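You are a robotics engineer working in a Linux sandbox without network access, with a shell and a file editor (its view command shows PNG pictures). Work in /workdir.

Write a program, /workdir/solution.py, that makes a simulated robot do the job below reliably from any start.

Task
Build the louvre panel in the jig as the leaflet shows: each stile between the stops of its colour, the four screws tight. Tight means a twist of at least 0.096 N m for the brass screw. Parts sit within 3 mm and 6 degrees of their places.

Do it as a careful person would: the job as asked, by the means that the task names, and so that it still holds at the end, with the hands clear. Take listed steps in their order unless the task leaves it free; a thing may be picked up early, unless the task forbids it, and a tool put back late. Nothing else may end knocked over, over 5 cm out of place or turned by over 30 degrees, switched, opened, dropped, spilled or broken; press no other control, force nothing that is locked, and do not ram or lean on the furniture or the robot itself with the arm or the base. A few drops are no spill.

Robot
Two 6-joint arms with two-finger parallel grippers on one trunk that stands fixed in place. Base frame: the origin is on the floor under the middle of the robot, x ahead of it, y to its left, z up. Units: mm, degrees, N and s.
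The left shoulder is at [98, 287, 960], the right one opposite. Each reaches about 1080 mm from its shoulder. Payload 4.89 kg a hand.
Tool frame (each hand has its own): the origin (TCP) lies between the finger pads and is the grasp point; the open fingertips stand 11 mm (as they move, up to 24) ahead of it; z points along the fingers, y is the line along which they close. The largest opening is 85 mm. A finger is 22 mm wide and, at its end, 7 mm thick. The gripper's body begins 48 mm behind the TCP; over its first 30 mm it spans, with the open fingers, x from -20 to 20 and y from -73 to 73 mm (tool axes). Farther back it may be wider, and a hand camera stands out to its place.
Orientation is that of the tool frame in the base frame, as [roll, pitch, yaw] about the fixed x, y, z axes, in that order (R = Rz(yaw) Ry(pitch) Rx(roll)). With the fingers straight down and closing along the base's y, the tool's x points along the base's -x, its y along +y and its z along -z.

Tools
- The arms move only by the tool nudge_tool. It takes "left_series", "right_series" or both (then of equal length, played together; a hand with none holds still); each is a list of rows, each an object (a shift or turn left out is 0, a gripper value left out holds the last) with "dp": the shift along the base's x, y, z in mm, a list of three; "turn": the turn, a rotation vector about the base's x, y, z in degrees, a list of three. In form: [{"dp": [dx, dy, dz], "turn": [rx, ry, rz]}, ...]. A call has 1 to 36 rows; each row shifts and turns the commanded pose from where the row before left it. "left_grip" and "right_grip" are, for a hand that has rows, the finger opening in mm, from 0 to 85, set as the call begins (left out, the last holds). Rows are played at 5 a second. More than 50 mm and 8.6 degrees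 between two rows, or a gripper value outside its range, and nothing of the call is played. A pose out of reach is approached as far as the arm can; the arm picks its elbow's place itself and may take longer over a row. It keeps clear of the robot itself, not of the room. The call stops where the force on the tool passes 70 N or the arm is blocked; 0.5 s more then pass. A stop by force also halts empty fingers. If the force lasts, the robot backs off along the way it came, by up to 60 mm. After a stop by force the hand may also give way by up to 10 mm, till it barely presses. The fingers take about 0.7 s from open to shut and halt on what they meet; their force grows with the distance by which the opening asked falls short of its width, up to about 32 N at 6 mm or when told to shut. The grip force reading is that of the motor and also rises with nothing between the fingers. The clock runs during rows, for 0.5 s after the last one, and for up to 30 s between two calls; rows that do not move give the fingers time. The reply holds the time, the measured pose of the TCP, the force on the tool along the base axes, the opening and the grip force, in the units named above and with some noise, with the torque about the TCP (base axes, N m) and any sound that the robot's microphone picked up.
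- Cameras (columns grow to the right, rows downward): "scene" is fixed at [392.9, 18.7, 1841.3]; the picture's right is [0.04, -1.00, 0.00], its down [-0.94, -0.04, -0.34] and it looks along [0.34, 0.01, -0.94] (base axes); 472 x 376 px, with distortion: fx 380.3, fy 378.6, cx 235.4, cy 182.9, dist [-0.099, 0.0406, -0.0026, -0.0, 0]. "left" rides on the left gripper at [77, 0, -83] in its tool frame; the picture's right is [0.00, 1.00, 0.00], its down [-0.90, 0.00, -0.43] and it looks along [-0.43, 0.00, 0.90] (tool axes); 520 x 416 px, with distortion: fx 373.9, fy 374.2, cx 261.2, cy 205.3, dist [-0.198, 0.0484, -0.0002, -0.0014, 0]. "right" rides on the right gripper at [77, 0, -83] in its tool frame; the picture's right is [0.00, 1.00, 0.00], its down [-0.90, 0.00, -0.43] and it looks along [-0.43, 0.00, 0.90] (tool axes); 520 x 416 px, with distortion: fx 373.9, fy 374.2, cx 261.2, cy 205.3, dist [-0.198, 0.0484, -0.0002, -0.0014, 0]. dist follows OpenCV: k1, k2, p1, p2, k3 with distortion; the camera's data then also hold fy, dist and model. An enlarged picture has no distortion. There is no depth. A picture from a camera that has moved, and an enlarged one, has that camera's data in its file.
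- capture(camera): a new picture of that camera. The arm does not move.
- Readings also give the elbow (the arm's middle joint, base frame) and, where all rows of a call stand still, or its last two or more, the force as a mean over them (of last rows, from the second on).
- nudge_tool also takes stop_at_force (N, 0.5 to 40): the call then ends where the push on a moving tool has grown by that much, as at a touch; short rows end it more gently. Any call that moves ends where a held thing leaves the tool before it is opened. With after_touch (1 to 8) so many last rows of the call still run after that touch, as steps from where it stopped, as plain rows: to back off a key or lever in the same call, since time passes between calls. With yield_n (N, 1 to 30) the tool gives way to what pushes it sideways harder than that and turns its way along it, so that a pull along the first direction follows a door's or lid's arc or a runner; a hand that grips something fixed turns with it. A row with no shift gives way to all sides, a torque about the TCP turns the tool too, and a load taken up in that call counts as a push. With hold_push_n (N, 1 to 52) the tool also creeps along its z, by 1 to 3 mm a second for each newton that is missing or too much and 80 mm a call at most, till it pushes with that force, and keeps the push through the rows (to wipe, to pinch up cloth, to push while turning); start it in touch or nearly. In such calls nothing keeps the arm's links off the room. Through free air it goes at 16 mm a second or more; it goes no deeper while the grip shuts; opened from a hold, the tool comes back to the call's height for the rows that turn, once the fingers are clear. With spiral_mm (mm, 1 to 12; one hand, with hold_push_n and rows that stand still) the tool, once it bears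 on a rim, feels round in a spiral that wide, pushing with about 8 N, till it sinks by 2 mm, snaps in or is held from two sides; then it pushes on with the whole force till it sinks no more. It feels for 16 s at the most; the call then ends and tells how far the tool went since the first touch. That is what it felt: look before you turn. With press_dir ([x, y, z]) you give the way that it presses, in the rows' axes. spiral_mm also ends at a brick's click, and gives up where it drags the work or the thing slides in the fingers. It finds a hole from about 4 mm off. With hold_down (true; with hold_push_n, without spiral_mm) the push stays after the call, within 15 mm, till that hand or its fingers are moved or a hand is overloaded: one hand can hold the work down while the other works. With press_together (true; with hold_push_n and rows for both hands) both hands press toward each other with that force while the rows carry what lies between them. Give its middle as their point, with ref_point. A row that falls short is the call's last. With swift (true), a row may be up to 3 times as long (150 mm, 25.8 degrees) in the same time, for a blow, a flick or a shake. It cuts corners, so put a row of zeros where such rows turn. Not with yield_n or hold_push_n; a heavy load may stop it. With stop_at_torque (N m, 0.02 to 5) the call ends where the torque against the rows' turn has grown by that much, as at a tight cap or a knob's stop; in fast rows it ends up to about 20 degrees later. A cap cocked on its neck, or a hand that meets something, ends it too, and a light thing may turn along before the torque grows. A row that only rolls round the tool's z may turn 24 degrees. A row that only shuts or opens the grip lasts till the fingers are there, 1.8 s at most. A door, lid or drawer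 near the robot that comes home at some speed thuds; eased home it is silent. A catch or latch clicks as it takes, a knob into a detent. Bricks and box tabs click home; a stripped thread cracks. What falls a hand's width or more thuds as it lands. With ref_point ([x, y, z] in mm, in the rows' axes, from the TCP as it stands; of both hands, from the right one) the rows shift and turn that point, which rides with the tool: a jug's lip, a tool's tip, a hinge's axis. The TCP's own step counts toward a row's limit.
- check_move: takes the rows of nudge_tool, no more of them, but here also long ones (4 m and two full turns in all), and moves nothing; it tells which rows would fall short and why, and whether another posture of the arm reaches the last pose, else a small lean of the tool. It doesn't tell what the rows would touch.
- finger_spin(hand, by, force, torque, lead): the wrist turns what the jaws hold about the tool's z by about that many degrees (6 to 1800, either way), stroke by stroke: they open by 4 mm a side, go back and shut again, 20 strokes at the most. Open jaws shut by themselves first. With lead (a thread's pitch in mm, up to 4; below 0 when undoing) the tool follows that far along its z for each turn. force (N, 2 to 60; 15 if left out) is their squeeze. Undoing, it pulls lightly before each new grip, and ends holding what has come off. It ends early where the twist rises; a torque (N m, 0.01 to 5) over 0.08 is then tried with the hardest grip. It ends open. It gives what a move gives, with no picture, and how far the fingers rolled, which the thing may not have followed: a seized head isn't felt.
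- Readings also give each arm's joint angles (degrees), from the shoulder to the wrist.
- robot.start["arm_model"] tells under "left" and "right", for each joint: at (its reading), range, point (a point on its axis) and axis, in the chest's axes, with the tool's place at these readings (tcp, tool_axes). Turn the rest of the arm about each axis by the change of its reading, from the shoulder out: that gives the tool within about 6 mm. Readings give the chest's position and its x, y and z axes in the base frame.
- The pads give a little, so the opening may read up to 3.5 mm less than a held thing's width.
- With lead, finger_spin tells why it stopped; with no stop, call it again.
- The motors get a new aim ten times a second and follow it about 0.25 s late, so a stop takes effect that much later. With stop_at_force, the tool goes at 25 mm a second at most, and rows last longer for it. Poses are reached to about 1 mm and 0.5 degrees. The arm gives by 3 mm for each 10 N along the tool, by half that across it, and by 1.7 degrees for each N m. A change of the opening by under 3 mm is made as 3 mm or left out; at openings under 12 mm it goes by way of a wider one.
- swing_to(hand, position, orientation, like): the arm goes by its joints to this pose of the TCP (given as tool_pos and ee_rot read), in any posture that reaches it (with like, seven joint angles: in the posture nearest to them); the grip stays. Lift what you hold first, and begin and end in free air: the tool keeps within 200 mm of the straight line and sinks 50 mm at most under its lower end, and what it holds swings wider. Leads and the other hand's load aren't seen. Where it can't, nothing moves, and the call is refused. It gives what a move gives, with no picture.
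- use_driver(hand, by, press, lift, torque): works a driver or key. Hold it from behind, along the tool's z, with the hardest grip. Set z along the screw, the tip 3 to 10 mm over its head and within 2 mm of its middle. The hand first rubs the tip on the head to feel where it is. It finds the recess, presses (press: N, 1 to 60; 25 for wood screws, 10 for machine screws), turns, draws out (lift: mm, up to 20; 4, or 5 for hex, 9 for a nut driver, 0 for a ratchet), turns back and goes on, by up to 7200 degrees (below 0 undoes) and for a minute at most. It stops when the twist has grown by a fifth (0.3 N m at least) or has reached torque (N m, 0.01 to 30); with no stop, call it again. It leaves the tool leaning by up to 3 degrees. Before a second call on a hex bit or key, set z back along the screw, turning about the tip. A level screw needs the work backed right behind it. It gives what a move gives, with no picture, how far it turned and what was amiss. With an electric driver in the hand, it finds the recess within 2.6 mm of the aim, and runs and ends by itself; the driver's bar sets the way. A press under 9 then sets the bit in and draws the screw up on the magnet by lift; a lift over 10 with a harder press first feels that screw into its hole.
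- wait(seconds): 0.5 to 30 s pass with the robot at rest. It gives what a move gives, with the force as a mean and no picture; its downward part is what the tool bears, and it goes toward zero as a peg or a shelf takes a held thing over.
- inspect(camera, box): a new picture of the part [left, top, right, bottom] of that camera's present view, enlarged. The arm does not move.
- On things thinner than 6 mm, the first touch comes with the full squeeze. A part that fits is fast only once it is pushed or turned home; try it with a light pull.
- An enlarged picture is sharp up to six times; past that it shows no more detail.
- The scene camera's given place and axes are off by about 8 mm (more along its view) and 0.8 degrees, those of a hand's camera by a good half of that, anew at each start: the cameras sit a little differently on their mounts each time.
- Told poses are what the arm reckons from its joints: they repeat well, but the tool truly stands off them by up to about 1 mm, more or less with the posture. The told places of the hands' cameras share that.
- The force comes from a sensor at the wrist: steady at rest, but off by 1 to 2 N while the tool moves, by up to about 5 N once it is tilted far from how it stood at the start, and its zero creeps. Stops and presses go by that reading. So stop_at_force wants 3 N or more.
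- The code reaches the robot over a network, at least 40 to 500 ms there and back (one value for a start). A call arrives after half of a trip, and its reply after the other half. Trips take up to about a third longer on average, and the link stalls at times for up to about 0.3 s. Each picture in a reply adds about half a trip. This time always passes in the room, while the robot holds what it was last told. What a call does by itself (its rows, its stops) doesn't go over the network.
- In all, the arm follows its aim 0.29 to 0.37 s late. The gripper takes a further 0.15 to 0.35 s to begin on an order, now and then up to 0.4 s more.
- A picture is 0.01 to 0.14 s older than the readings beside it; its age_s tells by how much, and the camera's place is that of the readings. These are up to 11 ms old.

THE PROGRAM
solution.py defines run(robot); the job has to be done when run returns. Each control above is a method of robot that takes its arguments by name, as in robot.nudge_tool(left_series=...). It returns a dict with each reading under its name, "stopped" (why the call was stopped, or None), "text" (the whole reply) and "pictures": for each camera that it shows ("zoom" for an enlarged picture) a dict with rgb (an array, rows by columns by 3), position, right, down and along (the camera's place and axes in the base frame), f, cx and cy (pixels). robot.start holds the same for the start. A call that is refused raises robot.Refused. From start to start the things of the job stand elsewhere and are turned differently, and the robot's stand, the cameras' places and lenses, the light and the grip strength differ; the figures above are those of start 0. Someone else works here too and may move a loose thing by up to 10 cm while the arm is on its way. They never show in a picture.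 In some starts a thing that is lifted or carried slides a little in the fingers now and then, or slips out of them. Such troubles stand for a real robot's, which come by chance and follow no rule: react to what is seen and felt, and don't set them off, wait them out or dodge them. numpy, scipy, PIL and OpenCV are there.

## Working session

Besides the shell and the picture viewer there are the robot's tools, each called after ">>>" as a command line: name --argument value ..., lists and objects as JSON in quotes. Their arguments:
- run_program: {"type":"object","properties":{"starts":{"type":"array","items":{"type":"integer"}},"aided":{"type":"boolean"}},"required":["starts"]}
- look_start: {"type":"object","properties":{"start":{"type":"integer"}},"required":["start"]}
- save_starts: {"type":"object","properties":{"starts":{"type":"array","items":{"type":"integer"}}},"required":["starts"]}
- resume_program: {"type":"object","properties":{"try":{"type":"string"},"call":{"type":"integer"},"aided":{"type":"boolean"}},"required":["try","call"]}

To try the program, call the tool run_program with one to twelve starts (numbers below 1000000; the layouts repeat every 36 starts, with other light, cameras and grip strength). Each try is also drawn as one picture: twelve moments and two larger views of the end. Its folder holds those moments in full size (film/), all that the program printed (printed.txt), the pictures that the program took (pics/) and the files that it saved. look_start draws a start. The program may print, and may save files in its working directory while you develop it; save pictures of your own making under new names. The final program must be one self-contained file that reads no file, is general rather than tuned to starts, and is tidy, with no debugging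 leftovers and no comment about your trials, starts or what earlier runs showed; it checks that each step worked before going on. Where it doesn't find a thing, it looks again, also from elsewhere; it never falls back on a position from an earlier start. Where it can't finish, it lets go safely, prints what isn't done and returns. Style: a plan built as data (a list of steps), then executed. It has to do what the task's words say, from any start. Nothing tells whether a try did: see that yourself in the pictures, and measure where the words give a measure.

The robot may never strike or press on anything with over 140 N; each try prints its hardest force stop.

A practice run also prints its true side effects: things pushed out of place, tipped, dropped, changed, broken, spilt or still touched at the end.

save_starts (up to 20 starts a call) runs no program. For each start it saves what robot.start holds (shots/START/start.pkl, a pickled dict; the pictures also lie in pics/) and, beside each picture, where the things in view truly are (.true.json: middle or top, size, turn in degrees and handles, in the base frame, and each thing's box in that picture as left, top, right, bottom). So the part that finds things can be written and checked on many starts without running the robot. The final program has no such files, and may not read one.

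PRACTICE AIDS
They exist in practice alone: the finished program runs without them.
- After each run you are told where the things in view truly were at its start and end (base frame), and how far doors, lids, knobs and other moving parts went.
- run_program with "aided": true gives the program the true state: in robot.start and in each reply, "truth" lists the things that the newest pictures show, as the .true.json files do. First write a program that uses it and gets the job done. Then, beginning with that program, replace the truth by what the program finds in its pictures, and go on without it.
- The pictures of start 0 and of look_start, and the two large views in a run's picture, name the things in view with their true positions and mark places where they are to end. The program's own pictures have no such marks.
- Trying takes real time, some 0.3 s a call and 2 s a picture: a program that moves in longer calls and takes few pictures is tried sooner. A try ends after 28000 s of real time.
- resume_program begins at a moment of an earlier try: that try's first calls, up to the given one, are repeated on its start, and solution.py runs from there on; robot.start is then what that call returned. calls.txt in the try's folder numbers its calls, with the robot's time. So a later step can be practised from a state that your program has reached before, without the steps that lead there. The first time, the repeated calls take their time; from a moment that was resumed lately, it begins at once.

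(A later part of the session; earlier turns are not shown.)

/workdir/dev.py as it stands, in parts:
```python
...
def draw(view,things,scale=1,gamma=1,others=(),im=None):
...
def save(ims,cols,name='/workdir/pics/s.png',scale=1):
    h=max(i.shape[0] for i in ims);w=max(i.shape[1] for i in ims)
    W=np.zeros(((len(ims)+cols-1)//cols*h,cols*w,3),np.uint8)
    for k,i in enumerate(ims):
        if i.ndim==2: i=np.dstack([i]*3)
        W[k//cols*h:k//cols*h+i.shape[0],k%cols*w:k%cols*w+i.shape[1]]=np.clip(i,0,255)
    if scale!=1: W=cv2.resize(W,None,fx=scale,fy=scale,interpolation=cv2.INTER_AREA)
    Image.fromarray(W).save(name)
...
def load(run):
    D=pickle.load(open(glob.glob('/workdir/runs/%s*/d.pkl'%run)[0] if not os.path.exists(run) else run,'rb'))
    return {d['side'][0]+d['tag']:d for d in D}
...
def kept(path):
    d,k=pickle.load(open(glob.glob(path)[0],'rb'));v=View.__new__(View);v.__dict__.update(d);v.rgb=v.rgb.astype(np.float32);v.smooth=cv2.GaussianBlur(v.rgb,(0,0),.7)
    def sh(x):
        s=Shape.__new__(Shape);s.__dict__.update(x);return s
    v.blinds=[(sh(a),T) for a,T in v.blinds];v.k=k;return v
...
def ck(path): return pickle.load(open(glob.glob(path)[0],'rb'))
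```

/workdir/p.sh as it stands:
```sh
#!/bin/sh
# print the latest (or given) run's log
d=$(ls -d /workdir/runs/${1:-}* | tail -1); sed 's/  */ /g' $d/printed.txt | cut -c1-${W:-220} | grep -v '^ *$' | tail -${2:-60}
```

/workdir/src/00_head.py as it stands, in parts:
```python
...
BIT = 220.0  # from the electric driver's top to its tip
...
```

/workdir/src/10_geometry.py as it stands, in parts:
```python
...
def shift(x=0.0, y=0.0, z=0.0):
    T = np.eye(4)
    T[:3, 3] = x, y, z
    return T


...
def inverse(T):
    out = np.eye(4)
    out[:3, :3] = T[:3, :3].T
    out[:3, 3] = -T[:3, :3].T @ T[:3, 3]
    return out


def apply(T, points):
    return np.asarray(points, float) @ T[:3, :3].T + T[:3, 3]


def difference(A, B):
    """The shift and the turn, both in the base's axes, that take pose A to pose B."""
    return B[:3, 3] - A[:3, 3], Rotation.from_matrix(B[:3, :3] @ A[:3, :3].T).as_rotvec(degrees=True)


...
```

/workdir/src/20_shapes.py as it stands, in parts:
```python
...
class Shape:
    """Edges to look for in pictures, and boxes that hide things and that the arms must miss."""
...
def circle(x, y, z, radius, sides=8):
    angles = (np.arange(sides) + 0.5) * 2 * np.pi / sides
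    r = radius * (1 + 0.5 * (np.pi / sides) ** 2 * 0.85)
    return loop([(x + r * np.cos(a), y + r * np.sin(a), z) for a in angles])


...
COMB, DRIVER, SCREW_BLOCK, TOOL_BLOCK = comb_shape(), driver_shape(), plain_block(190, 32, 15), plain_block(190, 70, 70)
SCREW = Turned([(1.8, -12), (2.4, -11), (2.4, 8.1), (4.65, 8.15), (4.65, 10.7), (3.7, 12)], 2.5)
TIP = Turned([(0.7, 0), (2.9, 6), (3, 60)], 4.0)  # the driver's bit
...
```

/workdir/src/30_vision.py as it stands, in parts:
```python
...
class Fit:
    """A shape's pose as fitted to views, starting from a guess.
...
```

```bash
cd /workdir && cat t6.py; echo ------; cat t7.py; echo -----; cat t8.py; echo ----; cat dev.py; cat show.py; W=200 ./p.sh 022 60
```

```text
def screw_grasp(tilt,x0,d):
    return shift(z=10)@turn(y=-tilt)@FINGERS_DOWN@shift(-x0,0,d-fingertip(9))
def heading(h,p):
    d=np.array(p[:2])-shoulder(h.side)[:2];return np.degrees(np.arctan2(d[1],d[0]))
def run(robot):
    job=Woodwork(Spy(robot));R,L=job.right,job.left;W=job.world
    restore(job,'/workdir/runs/016_start0/ck_bead_2.pkl')
    try:
        job.park(R)
        W.put('drivers',block((-140,55),(-35,35),(0,228)),flat(833.5,577.5,740,17.6))
        W.put('comb',block((-100,100),(-85,85),(0,46)),flat(726,365,740,-88))
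        W.put('block',SCREW_BLOCK,flat(908.5,356,740,-90.8))
        for p,hole,tilt in(((908,331),(873,-20),20),((907,281),(873,120),10)):
            v=L.look_at(np.array([*hole,796.]),160,heading(L,hole),10);f=Fit(HOLE,shift(*hole,796),[v],(3,3,0,0,0,0));note('hole',f.pose,f.share);H=f.pose[:3,3]
            v=L.look_at(np.array([*p,760.]),160,0,10);f=Fit(SCREW,shift(*p,756),[v],(2,2,0,1,1,0),[(SCREW_BLOCK,W.poses['block'])]);note('screw',f.pose,f.share)
            S=flat(*f.pose[:3,3],0);g=screw_grasp(tilt,3,4.5);goal=S@g
            L.travel(above(goal,30),18);L.settle(above(goal,30));v=L.look();keep('hover',v)
            f=Fit(SCREW,S,[v],(2,2,0,1,1,0),[(SCREW_BLOCK,W.poses['block'])]);note('screw',f.pose,f.share)
            note(L.slide((0,0,-30),5));L.grip(0);note('grip',L.gap,L.force,np.r_[difference(goal,L.pose)])
            L.load=SCREW,inverse(L.pose)@S
            L.line(above(L.aim,16),4);L.line(above(L.aim,40),20)
            goal=flat(*H[:2],796+12,heading(L,hole))@inverse(L.load[1])
            L.travel(above(goal,12));L.settle(above(goal,12));v=L.look();keep('held',v);z=L.zoom(v,apply(L.pose@L.load[1],(0,0,-8)),3);keep('heldz',z)
            for w in(v,z):
                f=Fit(SCREW,L.pose@L.load[1],[w],(1.5,.5,1.5,3,5,0));note('in hand',f.share,np.r_[difference(L.pose@L.load[1],f.pose)],f.spread,'tip',apply(f.pose,(0,0,-12)))
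                f=Fit(HOLE,shift(*H),[w],(3,3,0,0,0,0));note('hole',f.pose,f.share)
            met=L.slide((0,0,-10),4);met=met or L.slide((0,0,-12),4,1);note('down',met,L.force,np.r_[difference(goal,L.pose)])
            v=L.look();keep('down',L.zoom(v,H,3))
            L.grip(18);L.load=None;L.line(above(L.aim,30),10);L.rest();v=L.look();keep('free',L.zoom(v,H,3))
            note([t for t in job.robot.truth if 'screw' in t['name'] and t['centre'][2]>780])
        checkpoint(job,'two')
    except Exception: traceback.print_exc(file=__import__('sys').stdout)
    print(' '*3000)
------
def heading(h,p):
    d=np.array(p[:2])-shoulder(h.side)[:2];return np.degrees(np.arctan2(d[1],d[0]))
def tr(job,w): note([{k:v for k,v in t.items() if k not in('box','size')} for t in job.robot.truth if w in t['name'] and t['centre'][2]>770])
def run(robot):
    job=Woodwork(Spy(robot));R,L=job.right,job.left;W=job.world
    restore(job,'/workdir/runs/018_start0/ck_two.pkl')
    try:
        D=flat(833.4,577.5,966.5,17.6);g=shift(z=-32)@turn(y=-20)@FINGERS_DOWN;goal=D@g
        L.travel(above(goal,70),62);L.settle(above(goal,70));v=L.look();keep('hover',v)
        f=Fit(DRIVER,D,[v],(3,3,1,.5,.5,3));note('driver',f.pose,f.share,f.spread)
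        note(L.slide((0,0,-70),5));L.grip(0);L.rest();note('grip',L.gap,L.force,L.torque,np.r_[difference(goal,L.pose)])
        L.load=DRIVER,g0(L,D)
        L.line(above(L.aim,20),5);L.line(above(L.aim,70),14);L.rest();note(L.force,L.torque)
        W.put('drivers',block((-140,55),(-35,35),(0,70)),flat(833.5,577.5,740,17.6));W.put('manual',block((-17,17),(-17,17),(0,197)),flat(754,554,740,17.6))
        v=L.look();keep('lifted',v)
        hole=(873.2,-20.1);goal=flat(*hole,811+BIT+15,heading(L,hole))@inverse(L.load[1])
        L.travel(goal);L.settle(goal);v=L.look();keep('over',v);keep('overz',L.zoom(v,np.array([*hole,818]),4));tr(job,'driver')
        v=R.look_at(np.array([*hole,830.]),200,70,45);keep('side',v);keep('sidez',R.zoom(v,np.array([*hole,818]),3));tr(job,'driver')
        job.held=L.load[1]
        checkpoint(job,'over')
    except Exception: traceback.print_exc(file=__import__('sys').stdout)
    print(' '*3000)
def g0(L,D): return inverse(L.pose)@D
-----
def tr(job,w): note([(t['centre'],t['yaw'],t['tilt']) for t in job.robot.truth if w in t['name'] and t['centre'][2]>760])
def run(robot):
    job=Woodwork(Spy(robot));R,L=job.right,job.left;W=job.world
    restore(job,'/workdir/runs/019_start0/ck_over.pkl')
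    try:
        L.slide((0,-2,-6),5);P=L.pose
        v=R.look();keep('before',R.zoom(v,np.array([873,-20,812]),3))
        note(L.slide((0,0,-8),4,1),L.force,np.r_[difference(P,L.pose)])
        for k in range(6):
            L.play([L.aim]*15,hold_push_n=10,press_dir=[0,0,-1]);note(L.force,L.torque,np.r_[difference(P,L.pose)],L.gap)
            if k==0: print(L.reply['text'][-300:])
            keep('after',R.zoom(v,np.array([873,-20,812]),3));tr(job,'screw')
        keep('own',L.look());tr(job,'driver')
    except Exception: traceback.print_exc(file=__import__('sys').stdout)
    print(' '*3000)
----
import glob,pickle,os,sys,time,json
for f in sorted(glob.glob('/workdir/src/[0-4]*.py')): exec(compile(open(f).read(),f,'exec'))
from PIL import Image
np.set_printoptions(precision=2,suppress=True,linewidth=200)
def draw(view,things,scale=1,gamma=1,others=(),im=None):
    if im is None:
        im=cv2.resize((255*np.clip(view.rgb/255,0,1)**gamma).astype(np.uint8),None,fx=scale,fy=scale,interpolation=cv2.INTER_CUBIC)
    for shape,T in things:
        m,h=shape.pieces(apply(inverse(T),view.pose[:3,3]));m=apply(T,m);h=h@T[:3,:3].T
        if not len(m): continue
        k=view.sees(m,[o for o in others if o[1] is not T],shape)
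        for a,b in zip(view.project((m-.5*h)[k]),view.project((m+.5*h)[k])):
            cv2.line(im,tuple(np.round(((a+.5)*scale-.5)*16).astype(int)),tuple(np.round(((b+.5)*scale-.5)*16).astype(int)),(0,255,255),1,cv2.LINE_AA,4)
    return im
def save(ims,cols,name='/workdir/pics/s.png',scale=1):
    h=max(i.shape[0] for i in ims);w=max(i.shape[1] for i in ims)
    W=np.zeros(((len(ims)+cols-1)//cols*h,cols*w,3),np.uint8)
    for k,i in enumerate(ims):
        if i.ndim==2: i=np.dstack([i]*3)
        W[k//cols*h:k//cols*h+i.shape[0],k%cols*w:k%cols*w+i.shape[1]]=np.clip(i,0,255)
    if scale!=1: W=cv2.resize(W,None,fx=scale,fy=scale,interpolation=cv2.INTER_AREA)
    Image.fromarray(W).save(name)
def label(im,t):
    im=np.ascontiguousarray(np.clip(im,0,255).astype(np.uint8))
    cv2.putText(im,str(t),(4,16),0,.5,(0,0,0),3);cv2.putText(im,str(t),(4,16),0,.5,(255,255,0),1);return im
def edge_offsets(shape,pairs,width=2.5):
    "pairs: (view,T,others). per-edge offset perpendicular to the edge, in the shape's frame"
    A={};
    for v,T,o in pairs:
        t=Trace(v,shape,T,o,6)
        if not len(t.points): continue
        J=slopes(lambda d:t.predict(T@shift(*d)),3);f,w=t.match(np.zeros(len(J)),width)
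        for e,j,a,b in zip(t.owners,J,f,w): A.setdefault(e,[]).append((*j,a,b))
    out={}
    for e,r in sorted(A.items()):
        r=np.array(r);J=r[:,:3];d=np.zeros(3)
        for c in(4,2,1,1):
            w=r[:,4]/(1+((r[:,3]-J@d)/c)**2)
            N=J.T@(J*w[:,None])+np.eye(3)*2;d=np.linalg.solve(N,J.T@(w*r[:,3]))
        out[e]=(d,len(r),w.mean())
    return out
def param_fit(build,p0,T0,stations,others=(),iters=4,free=(1,1,1,.01,.01,1),cam=(.5,.5,.5,.08,.08,.08),width=3):
    "stations: list of lists of views sharing one camera pose"
    names=list(p0);p=np.array([p0[k] for k in names],float);n=len(p);T=T0.copy();ns=len(stations)
    dc=np.zeros((ns,6));base=[[v.pose.copy() for v in st] for st in stations]
    for it in range(iters):
        S=build(**dict(zip(names,p)));E=S.edges
        dE=[(build(**dict(zip(names,p+d*.05))).edges-E)/.05 for d in np.eye(n)]
        rows=[];F=[];W=[]
        for k,st in enumerate(stations):
            for v,b in zip(st,base[k]):
                v.pose=nudged(b,dc[k]);t=Trace(v,S,T,others,8)
                if not len(t.points): continue
                a,bb=E[t.owners,0],E[t.owners,1];fr=(np.sum((t.points-a)*(bb-a),1)/np.sum((bb-a)**2,1))[:,None]
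                Jo=slopes(lambda d:t.predict(nudged(T,d)),6);Jc=slopes(lambda d:t.predict(T,nudged(v.pose,d)),6)
                J=np.zeros((len(Jo),n+6+6*ns));J[:,n:n+6]=Jo;J[:,n+6+6*k:n+12+6*k]=Jc
                for i,e in enumerate(dE): J[:,i]=np.sum(Jo[:,:3]*(e[t.owners,0]*(1-fr)+e[t.owners,1]*fr),1)
                f,w=t.match(np.zeros(len(J)),width if it<2 else 1.5);rows.append(J);F.append(f);W.append(w)
        J=np.vstack(rows);F=np.concatenate(F);W=np.concatenate(W);sig=np.r_[np.full(n,2.),free,np.tile(cam,ns)];d=np.zeros(len(sig));cur=np.r_[np.zeros(n+6),dc.ravel()]
        for c in(3,2,1,1):
            w=W/(1+((F-J@d)/c)**2);N=J.T@(J*w[:,None])+np.diag(sig**-2);d=np.linalg.solve(N,J.T@(w*F)-cur/sig**2)
        p+=d[:n];T=nudged(T,d[n:n+6]);dc+=d[n+6:].reshape(ns,6)
    sd=np.sqrt(np.diag(np.linalg.inv(N)))
    print(' '.join('%s=%.2f(%.2f)'%x for x in zip(names,p,sd)),'| pose',T[:3,3],round(yaw_of(T),2),'res',np.median(abs(F-J@d)).round(2))
    return dict(zip(names,p)),T
def load(run):
    D=pickle.load(open(glob.glob('/workdir/runs/%s*/d.pkl'%run)[0] if not os.path.exists(run) else run,'rb'))
    return {d['side'][0]+d['tag']:d for d in D}
def mkview(d,mount=np.eye(4),tint=(1,1,1)):
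    return View(d['pic'],d['gap'],mount,tint)
RUNS={0:'009_start0',**{s:'010_start%d'%s for s in(9,21,22,24,32,33)}}
def setup(s):
    D=load(RUNS[s]);C=pickle.load(open('/workdir/cal.pkl','rb'));V={}
    for h in'rl':
        m,J=C[s,h];t=tint_from(mkview(D[h+'c0'],m),J)
        V.update({k:mkview(d,m,t) for k,d in D.items() if k[0]==h})
    return D,V,C[s,'r'][1]
def kept(path):
    d,k=pickle.load(open(glob.glob(path)[0],'rb'));v=View.__new__(View);v.__dict__.update(d);v.rgb=v.rgb.astype(np.float32);v.smooth=cv2.GaussianBlur(v.rgb,(0,0),.7)
    def sh(x):
        s=Shape.__new__(Shape);s.__dict__.update(x);return s
    v.blinds=[(sh(a),T) for a,T in v.blinds];v.k=k;return v
def note(*a): print(*a)
def keep(*a,**k): pass
def pic(path):
    path=glob.glob(path)[0];j=json.load(open(path[:-4]+'.json'));j['rgb']=np.array(Image.open(path).convert('RGB'));return j
def ck(path): return pickle.load(open(glob.glob(path)[0],'rb'))
from dev import *
fs=sorted(f for a in sys.argv[3:] for f in glob.glob('runs/'+a))
save([label(kept(f).rgb if f.endswith('pkl') else np.array(Image.open(f).convert('RGB')),os.path.basename(f)[:-4]) for f in fs],int(sys.argv[1]),scale=float(sys.argv[2]))
[164 322] found driver <[833.5 577.2 966.8] r[ 0.2 0.1 16.8]>
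[164 322] tool block 0.93 <[793.1 566.7 740. ] r[ 0. 0. 17.2]>
[164 322] found slat 1 <[725.7 348.7 767.9] r[ 0. -0. 1.8]>
[164 322] found slat 2 <[723.6 412.9 767.9] r[ 0.7 -0. 1.7]>
[164 322] found slat 3 <[727. 315.3 767.3] r[-3.6 -0. 1.8]>
[164 322] found slat 4 <[724.8 380.5 767.5] r[-0.4 -0. 1.7]>
[164 322] found slat 5 <[722.8 444.3 767.8] r[-0.8 -0. 1.8]>
[164 322] found slat 6 <[727.7 284.6 767.5] r[-0.1 -0. 1.8]>
[164 322] found comb <[725.8 364.7 740. ] r[-0. -0. 91.8]>
[164 322] found screw block <[907.8 355.4 740. ] r[-0. 0. 89.2]>
[167 331] refit blue stile 0.92 0.79 <[869.9 49.9 770. ] r[ 0. -0. 89.8]> [ 0.31 -0.64 0.02 0.01 0. -0.21]
[167 331] refit red stile 0.82 0.71 <[688.9 51. 770.1] r[ 0. 0. -90.]> [-0.33 -0.06 0.07 0. -0. 0.13]
[168 332] CHECKPOINT supplies
[172 341] refit slat 1 1.00 1.00 <[727.2 348.8 767.6] r[-0.2 -0. 1.8]> [ 1.58 0.05 -0.27 -0.21 -0. 0.06]
[172 341] grasp slat 1 0.61 7.00 17.00 <[-60.2 0. 25.6] r[180. 30. 180.]>
[175 345] refit slat 1 1.00 1.00 <[727.2 348.8 767.3] r[ 0.1 -0. 1.7]> [-0.04 0.06 -0.38 0.26 -0.03 -0.09]
[179 354] gripped 6.80 [ 0.28 -1.14 0.1 ] [-0.04 -0.45 1.21 -0. -0.25 0.11]
[185 366] refit slat 1 1.00 1.00 <[640.5 -19.1 898.9] r[-1.1 -0.7 90.5]> [ 1.95 1.36 -0.8 0.95 -1.24 0.62]
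[190 378] taken over 7.10 [-0.26 0.53 -0.17] [-0.06 0.1 -0.06] [-0.63 -0.39 -0.16 0.1 -0.02 -0.11]
[196 392] load 6.80 0.63 0.52 [0.35 0.17 1.74 0.32 0.63 0.16] [-0.35 -0.58 0.95 -0.31 0.47 0.37]
[196 392] refit red stile 0.79 0.69 <[688.5 51.3 770.2] r[ 0. 0. -90.]> [-0.41 0.33 0.16 0.03 -0. 0.04]
[196 392] refit blue stile 0.00 0.00 <[869.9 49.9 770. ] r[ 0. 0. 89.8]> [0. 0. 0. 0. 0. 0.]
[197 393] slat at 0 -0.20 12 <[-0.4 0. 54.3] r[0.1 0.2 0.2]>
[198 396] slid True 36.70 [-1.9 0.3 -2.6] [ 0.16 -0.15 -0.14]
[201 399] load 6.80 0.69 0.55 [0.35 0.14 1.68 0.3 0.64 0.13] [-0.09 -0.61 0.76 -0.21 -0.12 0.06]
[201 399] refit red stile 0.80 0.52 <[688.4 51.4 770.1] r[ 0. 0. -90.]> [-0.03 0.03 0.1 0.02 -0. 0.01]
[201 399] refit blue stile 0.00 0.00 <[869.9 49.9 770. ] r[ 0. 0. 89.8]> [0. 0. 0. 0. 0. 0.]
[202 401] slat at 1 -0.20 12 <[ 0.5 -0.3 53.9] r[-0.2 -0.2 -0.1]>
[203 403] slid True 41.54 [-3.4 1.1 -2.2] [ 0.29 -0.29 -0.14]
[206 406] load 6.80 0.66 0.51 [0.32 0.14 1.67 0.3 0.65 0.12] [ 0.22 -0.35 0.34 -0.04 -0.77 -0.69]
[206 406] refit red stile 0.79 0.59 <[688.4 51.5 770.1] r[ 0. 0. -90.]> [-0.02 0.18 0.1 0.02 -0. 0.02]
[206 406] refit blue stile 0.00 0.00 <[869.9 49.9 770. ] r[ 0. 0. 89.8]> [0. 0. 0. 0. 0. 0.]
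[207 408] slat at -1 -0.20 12 <[-0.5 0.5 53.9] r[-0.2 0.1 0.2]>
[208 411] slid True 36.95 [-2. 1.1 -2.9] [ 0.09 -0.22 -0.11]
[211 414] load 6.80 0.67 0.55 [0.32 0.14 1.68 0.3 0.64 0.12] [-0.09 -0.19 0.22 -0.02 0.1 0.1 ]
[211 414] refit red stile 0.80 0.45 <[688.6 51.7 770.1] r[ 0. 0. -90.]> [ 0.2 0.14 0.14 0.02 -0. -0.06]
[211 414] refit blue stile 0.00 0.00 <[869.9 49.9 770. ] r[ 0. 0. 89.8]> [0. 0. 0. 0. 0. 0.]
[212 416] slat at 0 -1 12 <[-0.4 -1.3 53.7] r[-0.3 -0. -0.1]>
[213 420] slid False 12.88 [-1.3 1.2 -2.3] [ 0.16 -0.22 -0.05]
[217 429] pushed False [ 0.66 0.79 -0.08] [-1.7 1. -2.3]
[221 434] refit blue stile 0.90 0.57 <[870. 50. 770.] r[ 0. -0. 89.7]> [ 0.1 0.07 0.02 0. 0. -0.1 ]
[221 434] refit red stile 0.81 0.69 <[689.1 51.3 770.1] r[ -0. -0. -90.]> [ 0.44 -0.36 0.06 -0. 0. 0.01]
[221 434] refit slat 1 1.00 1.00 <[779.8 132.1 770.6] r[44.5 0.3 0. ]> [ 0.01 1.41 -1.4 -0.47 0.32 0.47]
[221 434] MISS slat 1 [ 0.01 0.76 -0.95 0.01 2.06 -1.85]
Traceback (most recent call last):
 File "solution.py", line 1543, in run
 fit_slat(job,name,y);checkpoint(job,name)
 ~~~~~~~~^^^^^^^^^^^^
 File "solution.py", line 1492, in fit_slat
 raise Trouble("the slat is not home")
<run_path>.Trouble: the slat is not home
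```

```bash
cd /workdir && ls runs/019_start0 runs/018_start0 runs/017* | head -80; python3 show.py 3 1 '019*/v*' ; python3 - <<'E'
import json,glob
for s in range(36):
    T={}
    for f in glob.glob(f'/workdir/shots/{s}/**/*.true.json',recursive=True):
        d=json.load(open(f))
        for t in (d if isinstance(d,list) else d.get('things',[])):
            T[(t['name'],tuple(t.get('centre',())))]=t
    if s==0: print([k for k in T]); print([t for k,t in T.items() if 'electric' in k[0] or 'bar' in k[0]])
    print(s,[(k[0][:8],k[1],t.get('yaw')) for k,t in T.items() if 'driver' in k[0]])
E
```

```text
runs/017_start0:
calls.txt
film
film.png
pics
printed.txt
solution.py
v0202_m0.pkl
v0205_m1.pkl
v0206_z1.pkl
v0209_m2.pkl
v0210_z2.pkl
v0213_m4.pkl
v0214_z4.pkl
v0217_m5.pkl
v0218_z5.pkl
v0221_m6.pkl
v0222_z6.pkl
v0225_m7.pkl
v0226_z7.pkl
v0229_m8.pkl
v0232_m9.pkl
v0235_m10.pkl
v0236_z10.pkl

runs/018_start0:
calls.txt
ck_two.pkl
film
film.png
pics
printed.txt
solution.py
v0208_hover.pkl
v0216_held.pkl
v0217_heldz.pkl
v0221_down.pkl
v0226_free.pkl
v0236_hover.pkl
v0243_held.pkl
v0244_heldz.pkl
v0248_down.pkl
v0253_free.pkl

runs/019_start0:
calls.txt
ck_over.pkl
film
film.png
pics
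printed.txt
solution.py
v0257_hover.pkl
v0264_lifted.pkl
v0269_over.pkl
v0270_overz.pkl
v0273_side.pkl
v0274_sidez.pkl
[('red-tipped stile', (796.0, -178.0, 758.0)), ('louvre rail', (849.0, -435.0, 758.0)), ('cover bead', (757.0, -305.0, 754.0)), ('blue-tipped stile', (808.0, -233.0, 758.0)), ('louvre rail', (729.0, -519.0, 758.0)), ('cover bead', (758.0, -367.0, 754.0)), ('louvre slat', (724.0, 445.0, 767.0)), ('louvre slat', (725.0, 413.0, 767.0)), ('louvre slat', (726.0, 381.0, 767.0)), ('louvre slat', (727.0, 349.0, 767.0)), ('louvre slat', (728.0, 317.0, 767.0)), ('louvre slat', (729.0, 285.0, 767.0)), ('brass screw', (849.0, 411.0, 743.0)), ('brass screw', (909.0, 381.0, 756.0)), ('brass screw', (908.0, 331.0, 756.0)), ('brass screw', (907.0, 281.0, 756.0))]
[]
0 []
1 [('cross sc', (744.0, 377.0, 841.0), 7.0)]
2 [('cross sc', (824.0, 466.0, 841.0), 13.0)]
3 [('cross sc', (712.0, 490.0, 841.0), 0.0)]
4 [('cross sc', (795.0, 426.0, 841.0), 23.0)]
5 []
6 []
7 []
8 []
9 []
10 []
11 [('cross sc', (709.0, 468.0, 841.0), 6.0)]
12 []
13 []
14 []
15 []
16 []
17 []
18 []
19 [('cross sc', (741.0, 508.0, 841.0), 10.0), ('electric', (823.0, 521.0, 899.0), 10.0)]
20 []
21 []
22 []
23 []
24 []
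25 [('cross sc', (750.0, 586.0, 841.0), -18.0)]
26 []
27 [('cross sc', (694.0, 444.0, 841.0), 21.0)]
28 []
29 []
30 []
31 []
32 [('cross sc', (701.0, 534.0, 841.0), 9.0)]
33 []
34 [('cross sc', (694.0, 560.0, 841.0), 25.0)]
35 []
```

View /workdir/pics/s.png

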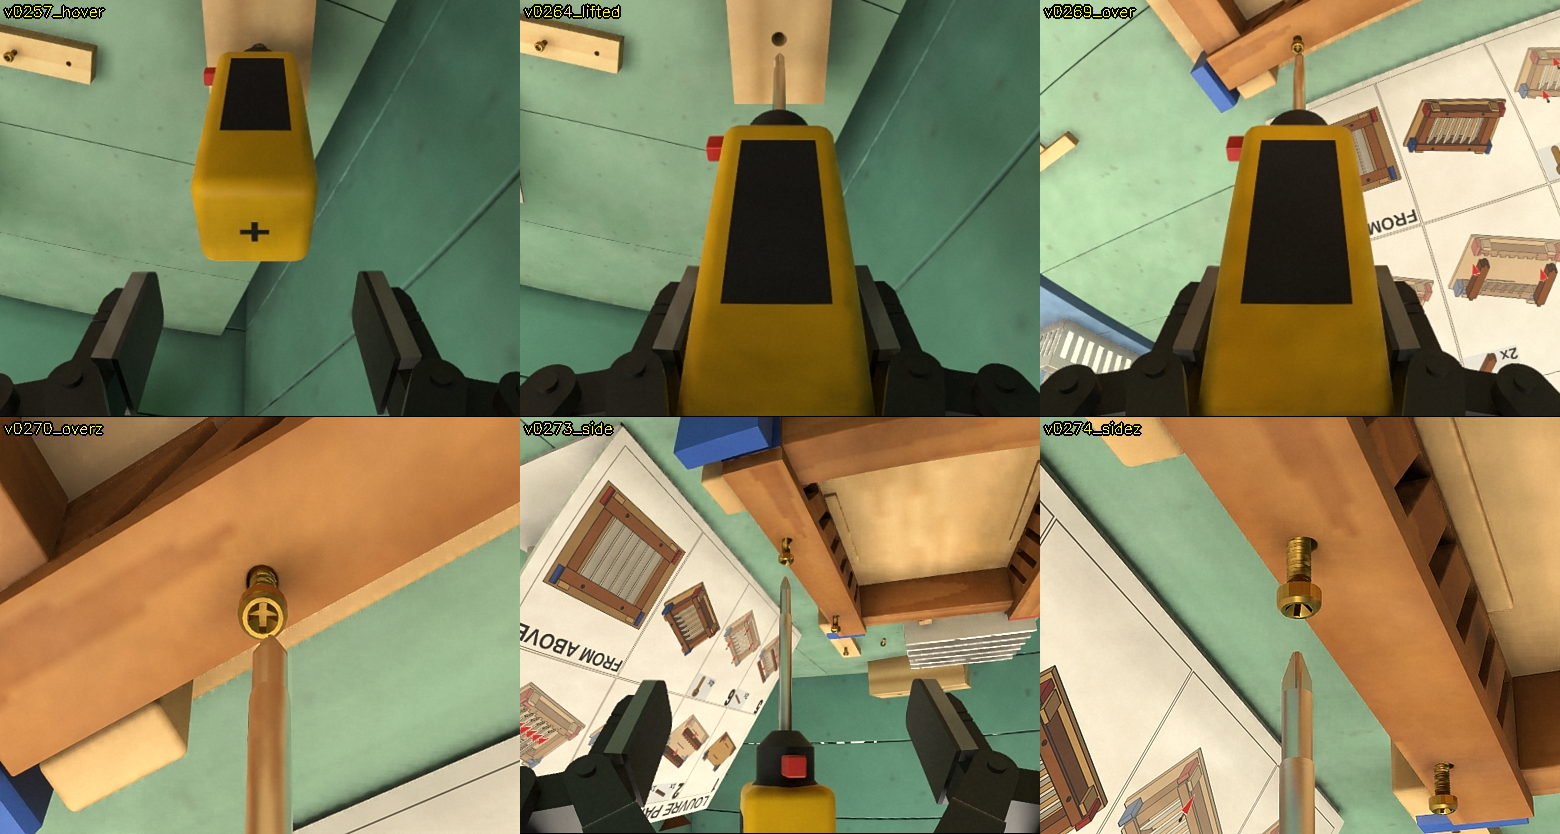

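```bash
cd /workdir && cat > q8.py <<'E'
from dev import *
c=ck('runs/019_start0/ck_over.pkl');held=c['job']['held']
print(held)
L=kept('runs/019_start0/v0264*');O=kept('runs/019_start0/v0269*');Z=kept('runs/019_start0/v0270*');S=kept('runs/019_start0/v0273*');SZ=kept('runs/019_start0/v0274*')
for r in(3.5,4,4.5,5,5.5,6):
    H=Shape(circle(0,0,0,r,12),[[(-3,3),(-3,3),(-1,-.5)]]);f=Fit(H,shift(833.4,577.5,810),[L],(3,3,0,0,0,0));print(r,f.share,f.pose[:3,3])
for v in(L,O):
    f=Fit(DRIVER,v.tool@held,[v],(3,1,4,1,5,1));print('drv',f.share,f.support,f.spread,np.r_[difference(v.tool@held,f.pose)],'tip in tool',apply(inverse(v.tool)@f.pose,(0,0,-BIT)),apply(held,(0,0,-BIT)))
D=f.pose
for v in(L,O,Z):
  for D0 in(v.tool@held,v.tool@inverse(O.tool)@D):
    t=Fit(TIP,D0@shift(z=-BIT),[v],(3,3,0,0,0,0));print('tip',t.share,t.spread,apply(inverse(v.tool),t.pose[:3,3]),t.pose[:3,3])
for v in(O,Z,S,SZ):
    s=Fit(SCREW,shift(873.2,-20.1,799),[v],(3,3,0,0,0,0));print('screw',s.share,s.pose[:3,3])
t=Fit(TIP,D@shift(z=-BIT),[SZ],(3,3,0,0,0,0));print(t.share,t.pose[:3,3])
t=Fit(TIP,D@shift(z=-BIT),[SZ,Z],(3,3,3,0,0,0));print(t.share,t.pose[:3,3])
s=Fit(SCREW,shift(873.2,-20.1,799),[SZ,Z],(3,3,3,0,0,0));print('screw',s.share,s.pose[:3,3])
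save([draw(O,[(DRIVER,D)],1.5),draw(Z,[(TIP,t.pose),(SCREW,s.pose)],1.5),draw(SZ,[(TIP,t.pose),(SCREW,s.pose)],1.5)],3,scale=.7)
E
python3 q8.py; W=200 ./p.sh 021 30
```

```text
[[ -0.94  -0.    -0.34 -10.92]
 [ -0.     1.     0.    -0.17]
 [  0.34   0.    -0.94 -30.08]
 [  0.     0.     0.     1.  ]]
3.5 0.41747327046439814 [833.32 577.27 810.  ]
4 0.617723905754414 [832.89 578.19 810.  ]
4.5 0.6057420590501809 [833.47 578.28 810.  ]
5 1.0 [834.03 578.81 810.  ]
5.5 0.9163680921003365 [833.67 578.97 810.  ]
6 0.41568090680489744 [833.19 578.46 810.  ]
drv 1.0 1.0 [0.65 0.31 0.39 0.2  0.36 0.8 ] [-0.86 -0.13  0.66  0.22  0.11 -0.12] tip in tool [ 64.67   0.53 175.83] [ 63.96  -0.53 176.79]
drv 1.0 1.0 [0.65 0.31 0.39 0.2  0.36 0.8 ] [-0.63  0.49  0.63  0.24 -0.05 -0.12] tip in tool [ 64.74   0.52 175.84] [ 63.96  -0.53 176.79]
tip 0.701370159777404 [0.76 0.19 0.   0.   0.   0.  ] [ 63.79   0.7  176.85] [834.31 579.78 836.11]
tip 0.6753926793413992 [0.87 0.19 0.   0.   0.   0.  ] [ 63.99   0.86 176.11] [833.85 579.79 836.74]
tip 0.9156744624759352 [0.69 0.19 0.   0.   0.   0.  ] [ 64.23   0.17 176.69] [872.65 -18.81 820.17]
tip 0.9361408008957183 [0.74 0.18 0.   0.   0.   0.  ] [ 64.24   0.27 176.02] [872.5  -18.62 820.8 ]
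tip 0.554621505365683 [0.13 0.04 0.   0.   0.   0.  ] [ 64.37   0.18 176.64] [872.52 -18.74 820.17]
tip 0.5093760515158309 [0.14 0.05 0.   0.   0.   0.  ] [ 64.41   0.35 175.96] [872.37 -18.48 820.8 ]
screw 0.6895308454244466 [873.07 -20.9  799.  ]
screw 0.3667173408359035 [875.69 -21.4  799.  ]
screw 0.8148952235623862 [874.27 -18.19 799.  ]
screw 0.6193187010205781 [874.45 -16.94 799.  ]
0.5690311092825467 [874.57 -17.99 820.8 ]
0.5729729462560816 [874.05 -19.42 821.66]
screw 0.5156393834621152 [873.11 -20.85 801.2 ]
[279 526] True [-0.2 -0.4 -1.2] [-0.5 0.2 -6.2 0.05 0.09 -0. ]
[280 530] [-0.43 -0.3 4.89] [0.06 0.1 0.03] [-0.8 0.6 -9.9 0.04 -0.13 0.03] 44.90
85.2
right_gripper_force: 0.2
right_joint angles: [2.9, 47.4, 0.0, 74.8, 143.9, 48.9, -59.1]
right_elbow: [372.0, -397.0, 1247.9]
left joints allow a turn about the tool's z of: [160.0, -180.0]
chest position: [-0.0, -0.1, 960.0]
chest axes: [[1.0, 0.0, 0.0001], [0.0, 1.0, 0.0], [-0.0001, 0.0, 1.0]]
[281 530] [([873.0, -20.0, 795.0], -57.0, 0), ([873.0, 120.0, 799.0], -111.0, 0)]
[282 534] [-0.51 -0.36 5.53] [0.08 0.07 0.05] [ -0.6 0.7 -15.2 -0.05 -0.09 0. ] 44.90
[283 534] [([873.0, -20.0, 790.0], 155.0, 0), ([873.0, 120.0, 799.0], -111.0, 0)]
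[284 538] SOUND click
[284 538] [-0.33 -0.12 6.19] [0.12 0.09 0.42] [ -0.9 0.6 -16.8 -0.01 -0.22 0.73] 44.40
[285 538] [([873.0, -20.0, 788.0], 144.0, 0), ([873.0, 120.0, 799.0], -111.0, 0)]
[286 543] [-0.1 -0.36 6.62] [0.15 0.25 0.39] [ -0.1 0.6 -16.9 -0. -0. 0.6] 44.40
[287 543] [([873.0, -20.0, 788.0], 144.0, 0), ([873.0, 120.0, 799.0], -111.0, 0)]
[288 547] [-0.31 -0.5 6.75] [0.14 0.13 0.35] [ -0.8 0.7 -16.6 -0.05 -0.09 0.5 ] 44.40
[289 547] [([873.0, -20.0, 788.0], 144.0, 0), ([873.0, 120.0, 799.0], -111.0, 0)]
[290 552] [-0.36 -0.52 7.02] [0.09 0.13 0.33] [ -0.7 0.8 -16.6 -0.09 -0.18 0.5 ] 44.40
[291 552] [([873.0, -20.0, 788.0], 144.0, 0), ([873.0, 120.0, 799.0], -111.0, 0)]
[292 552] []
```

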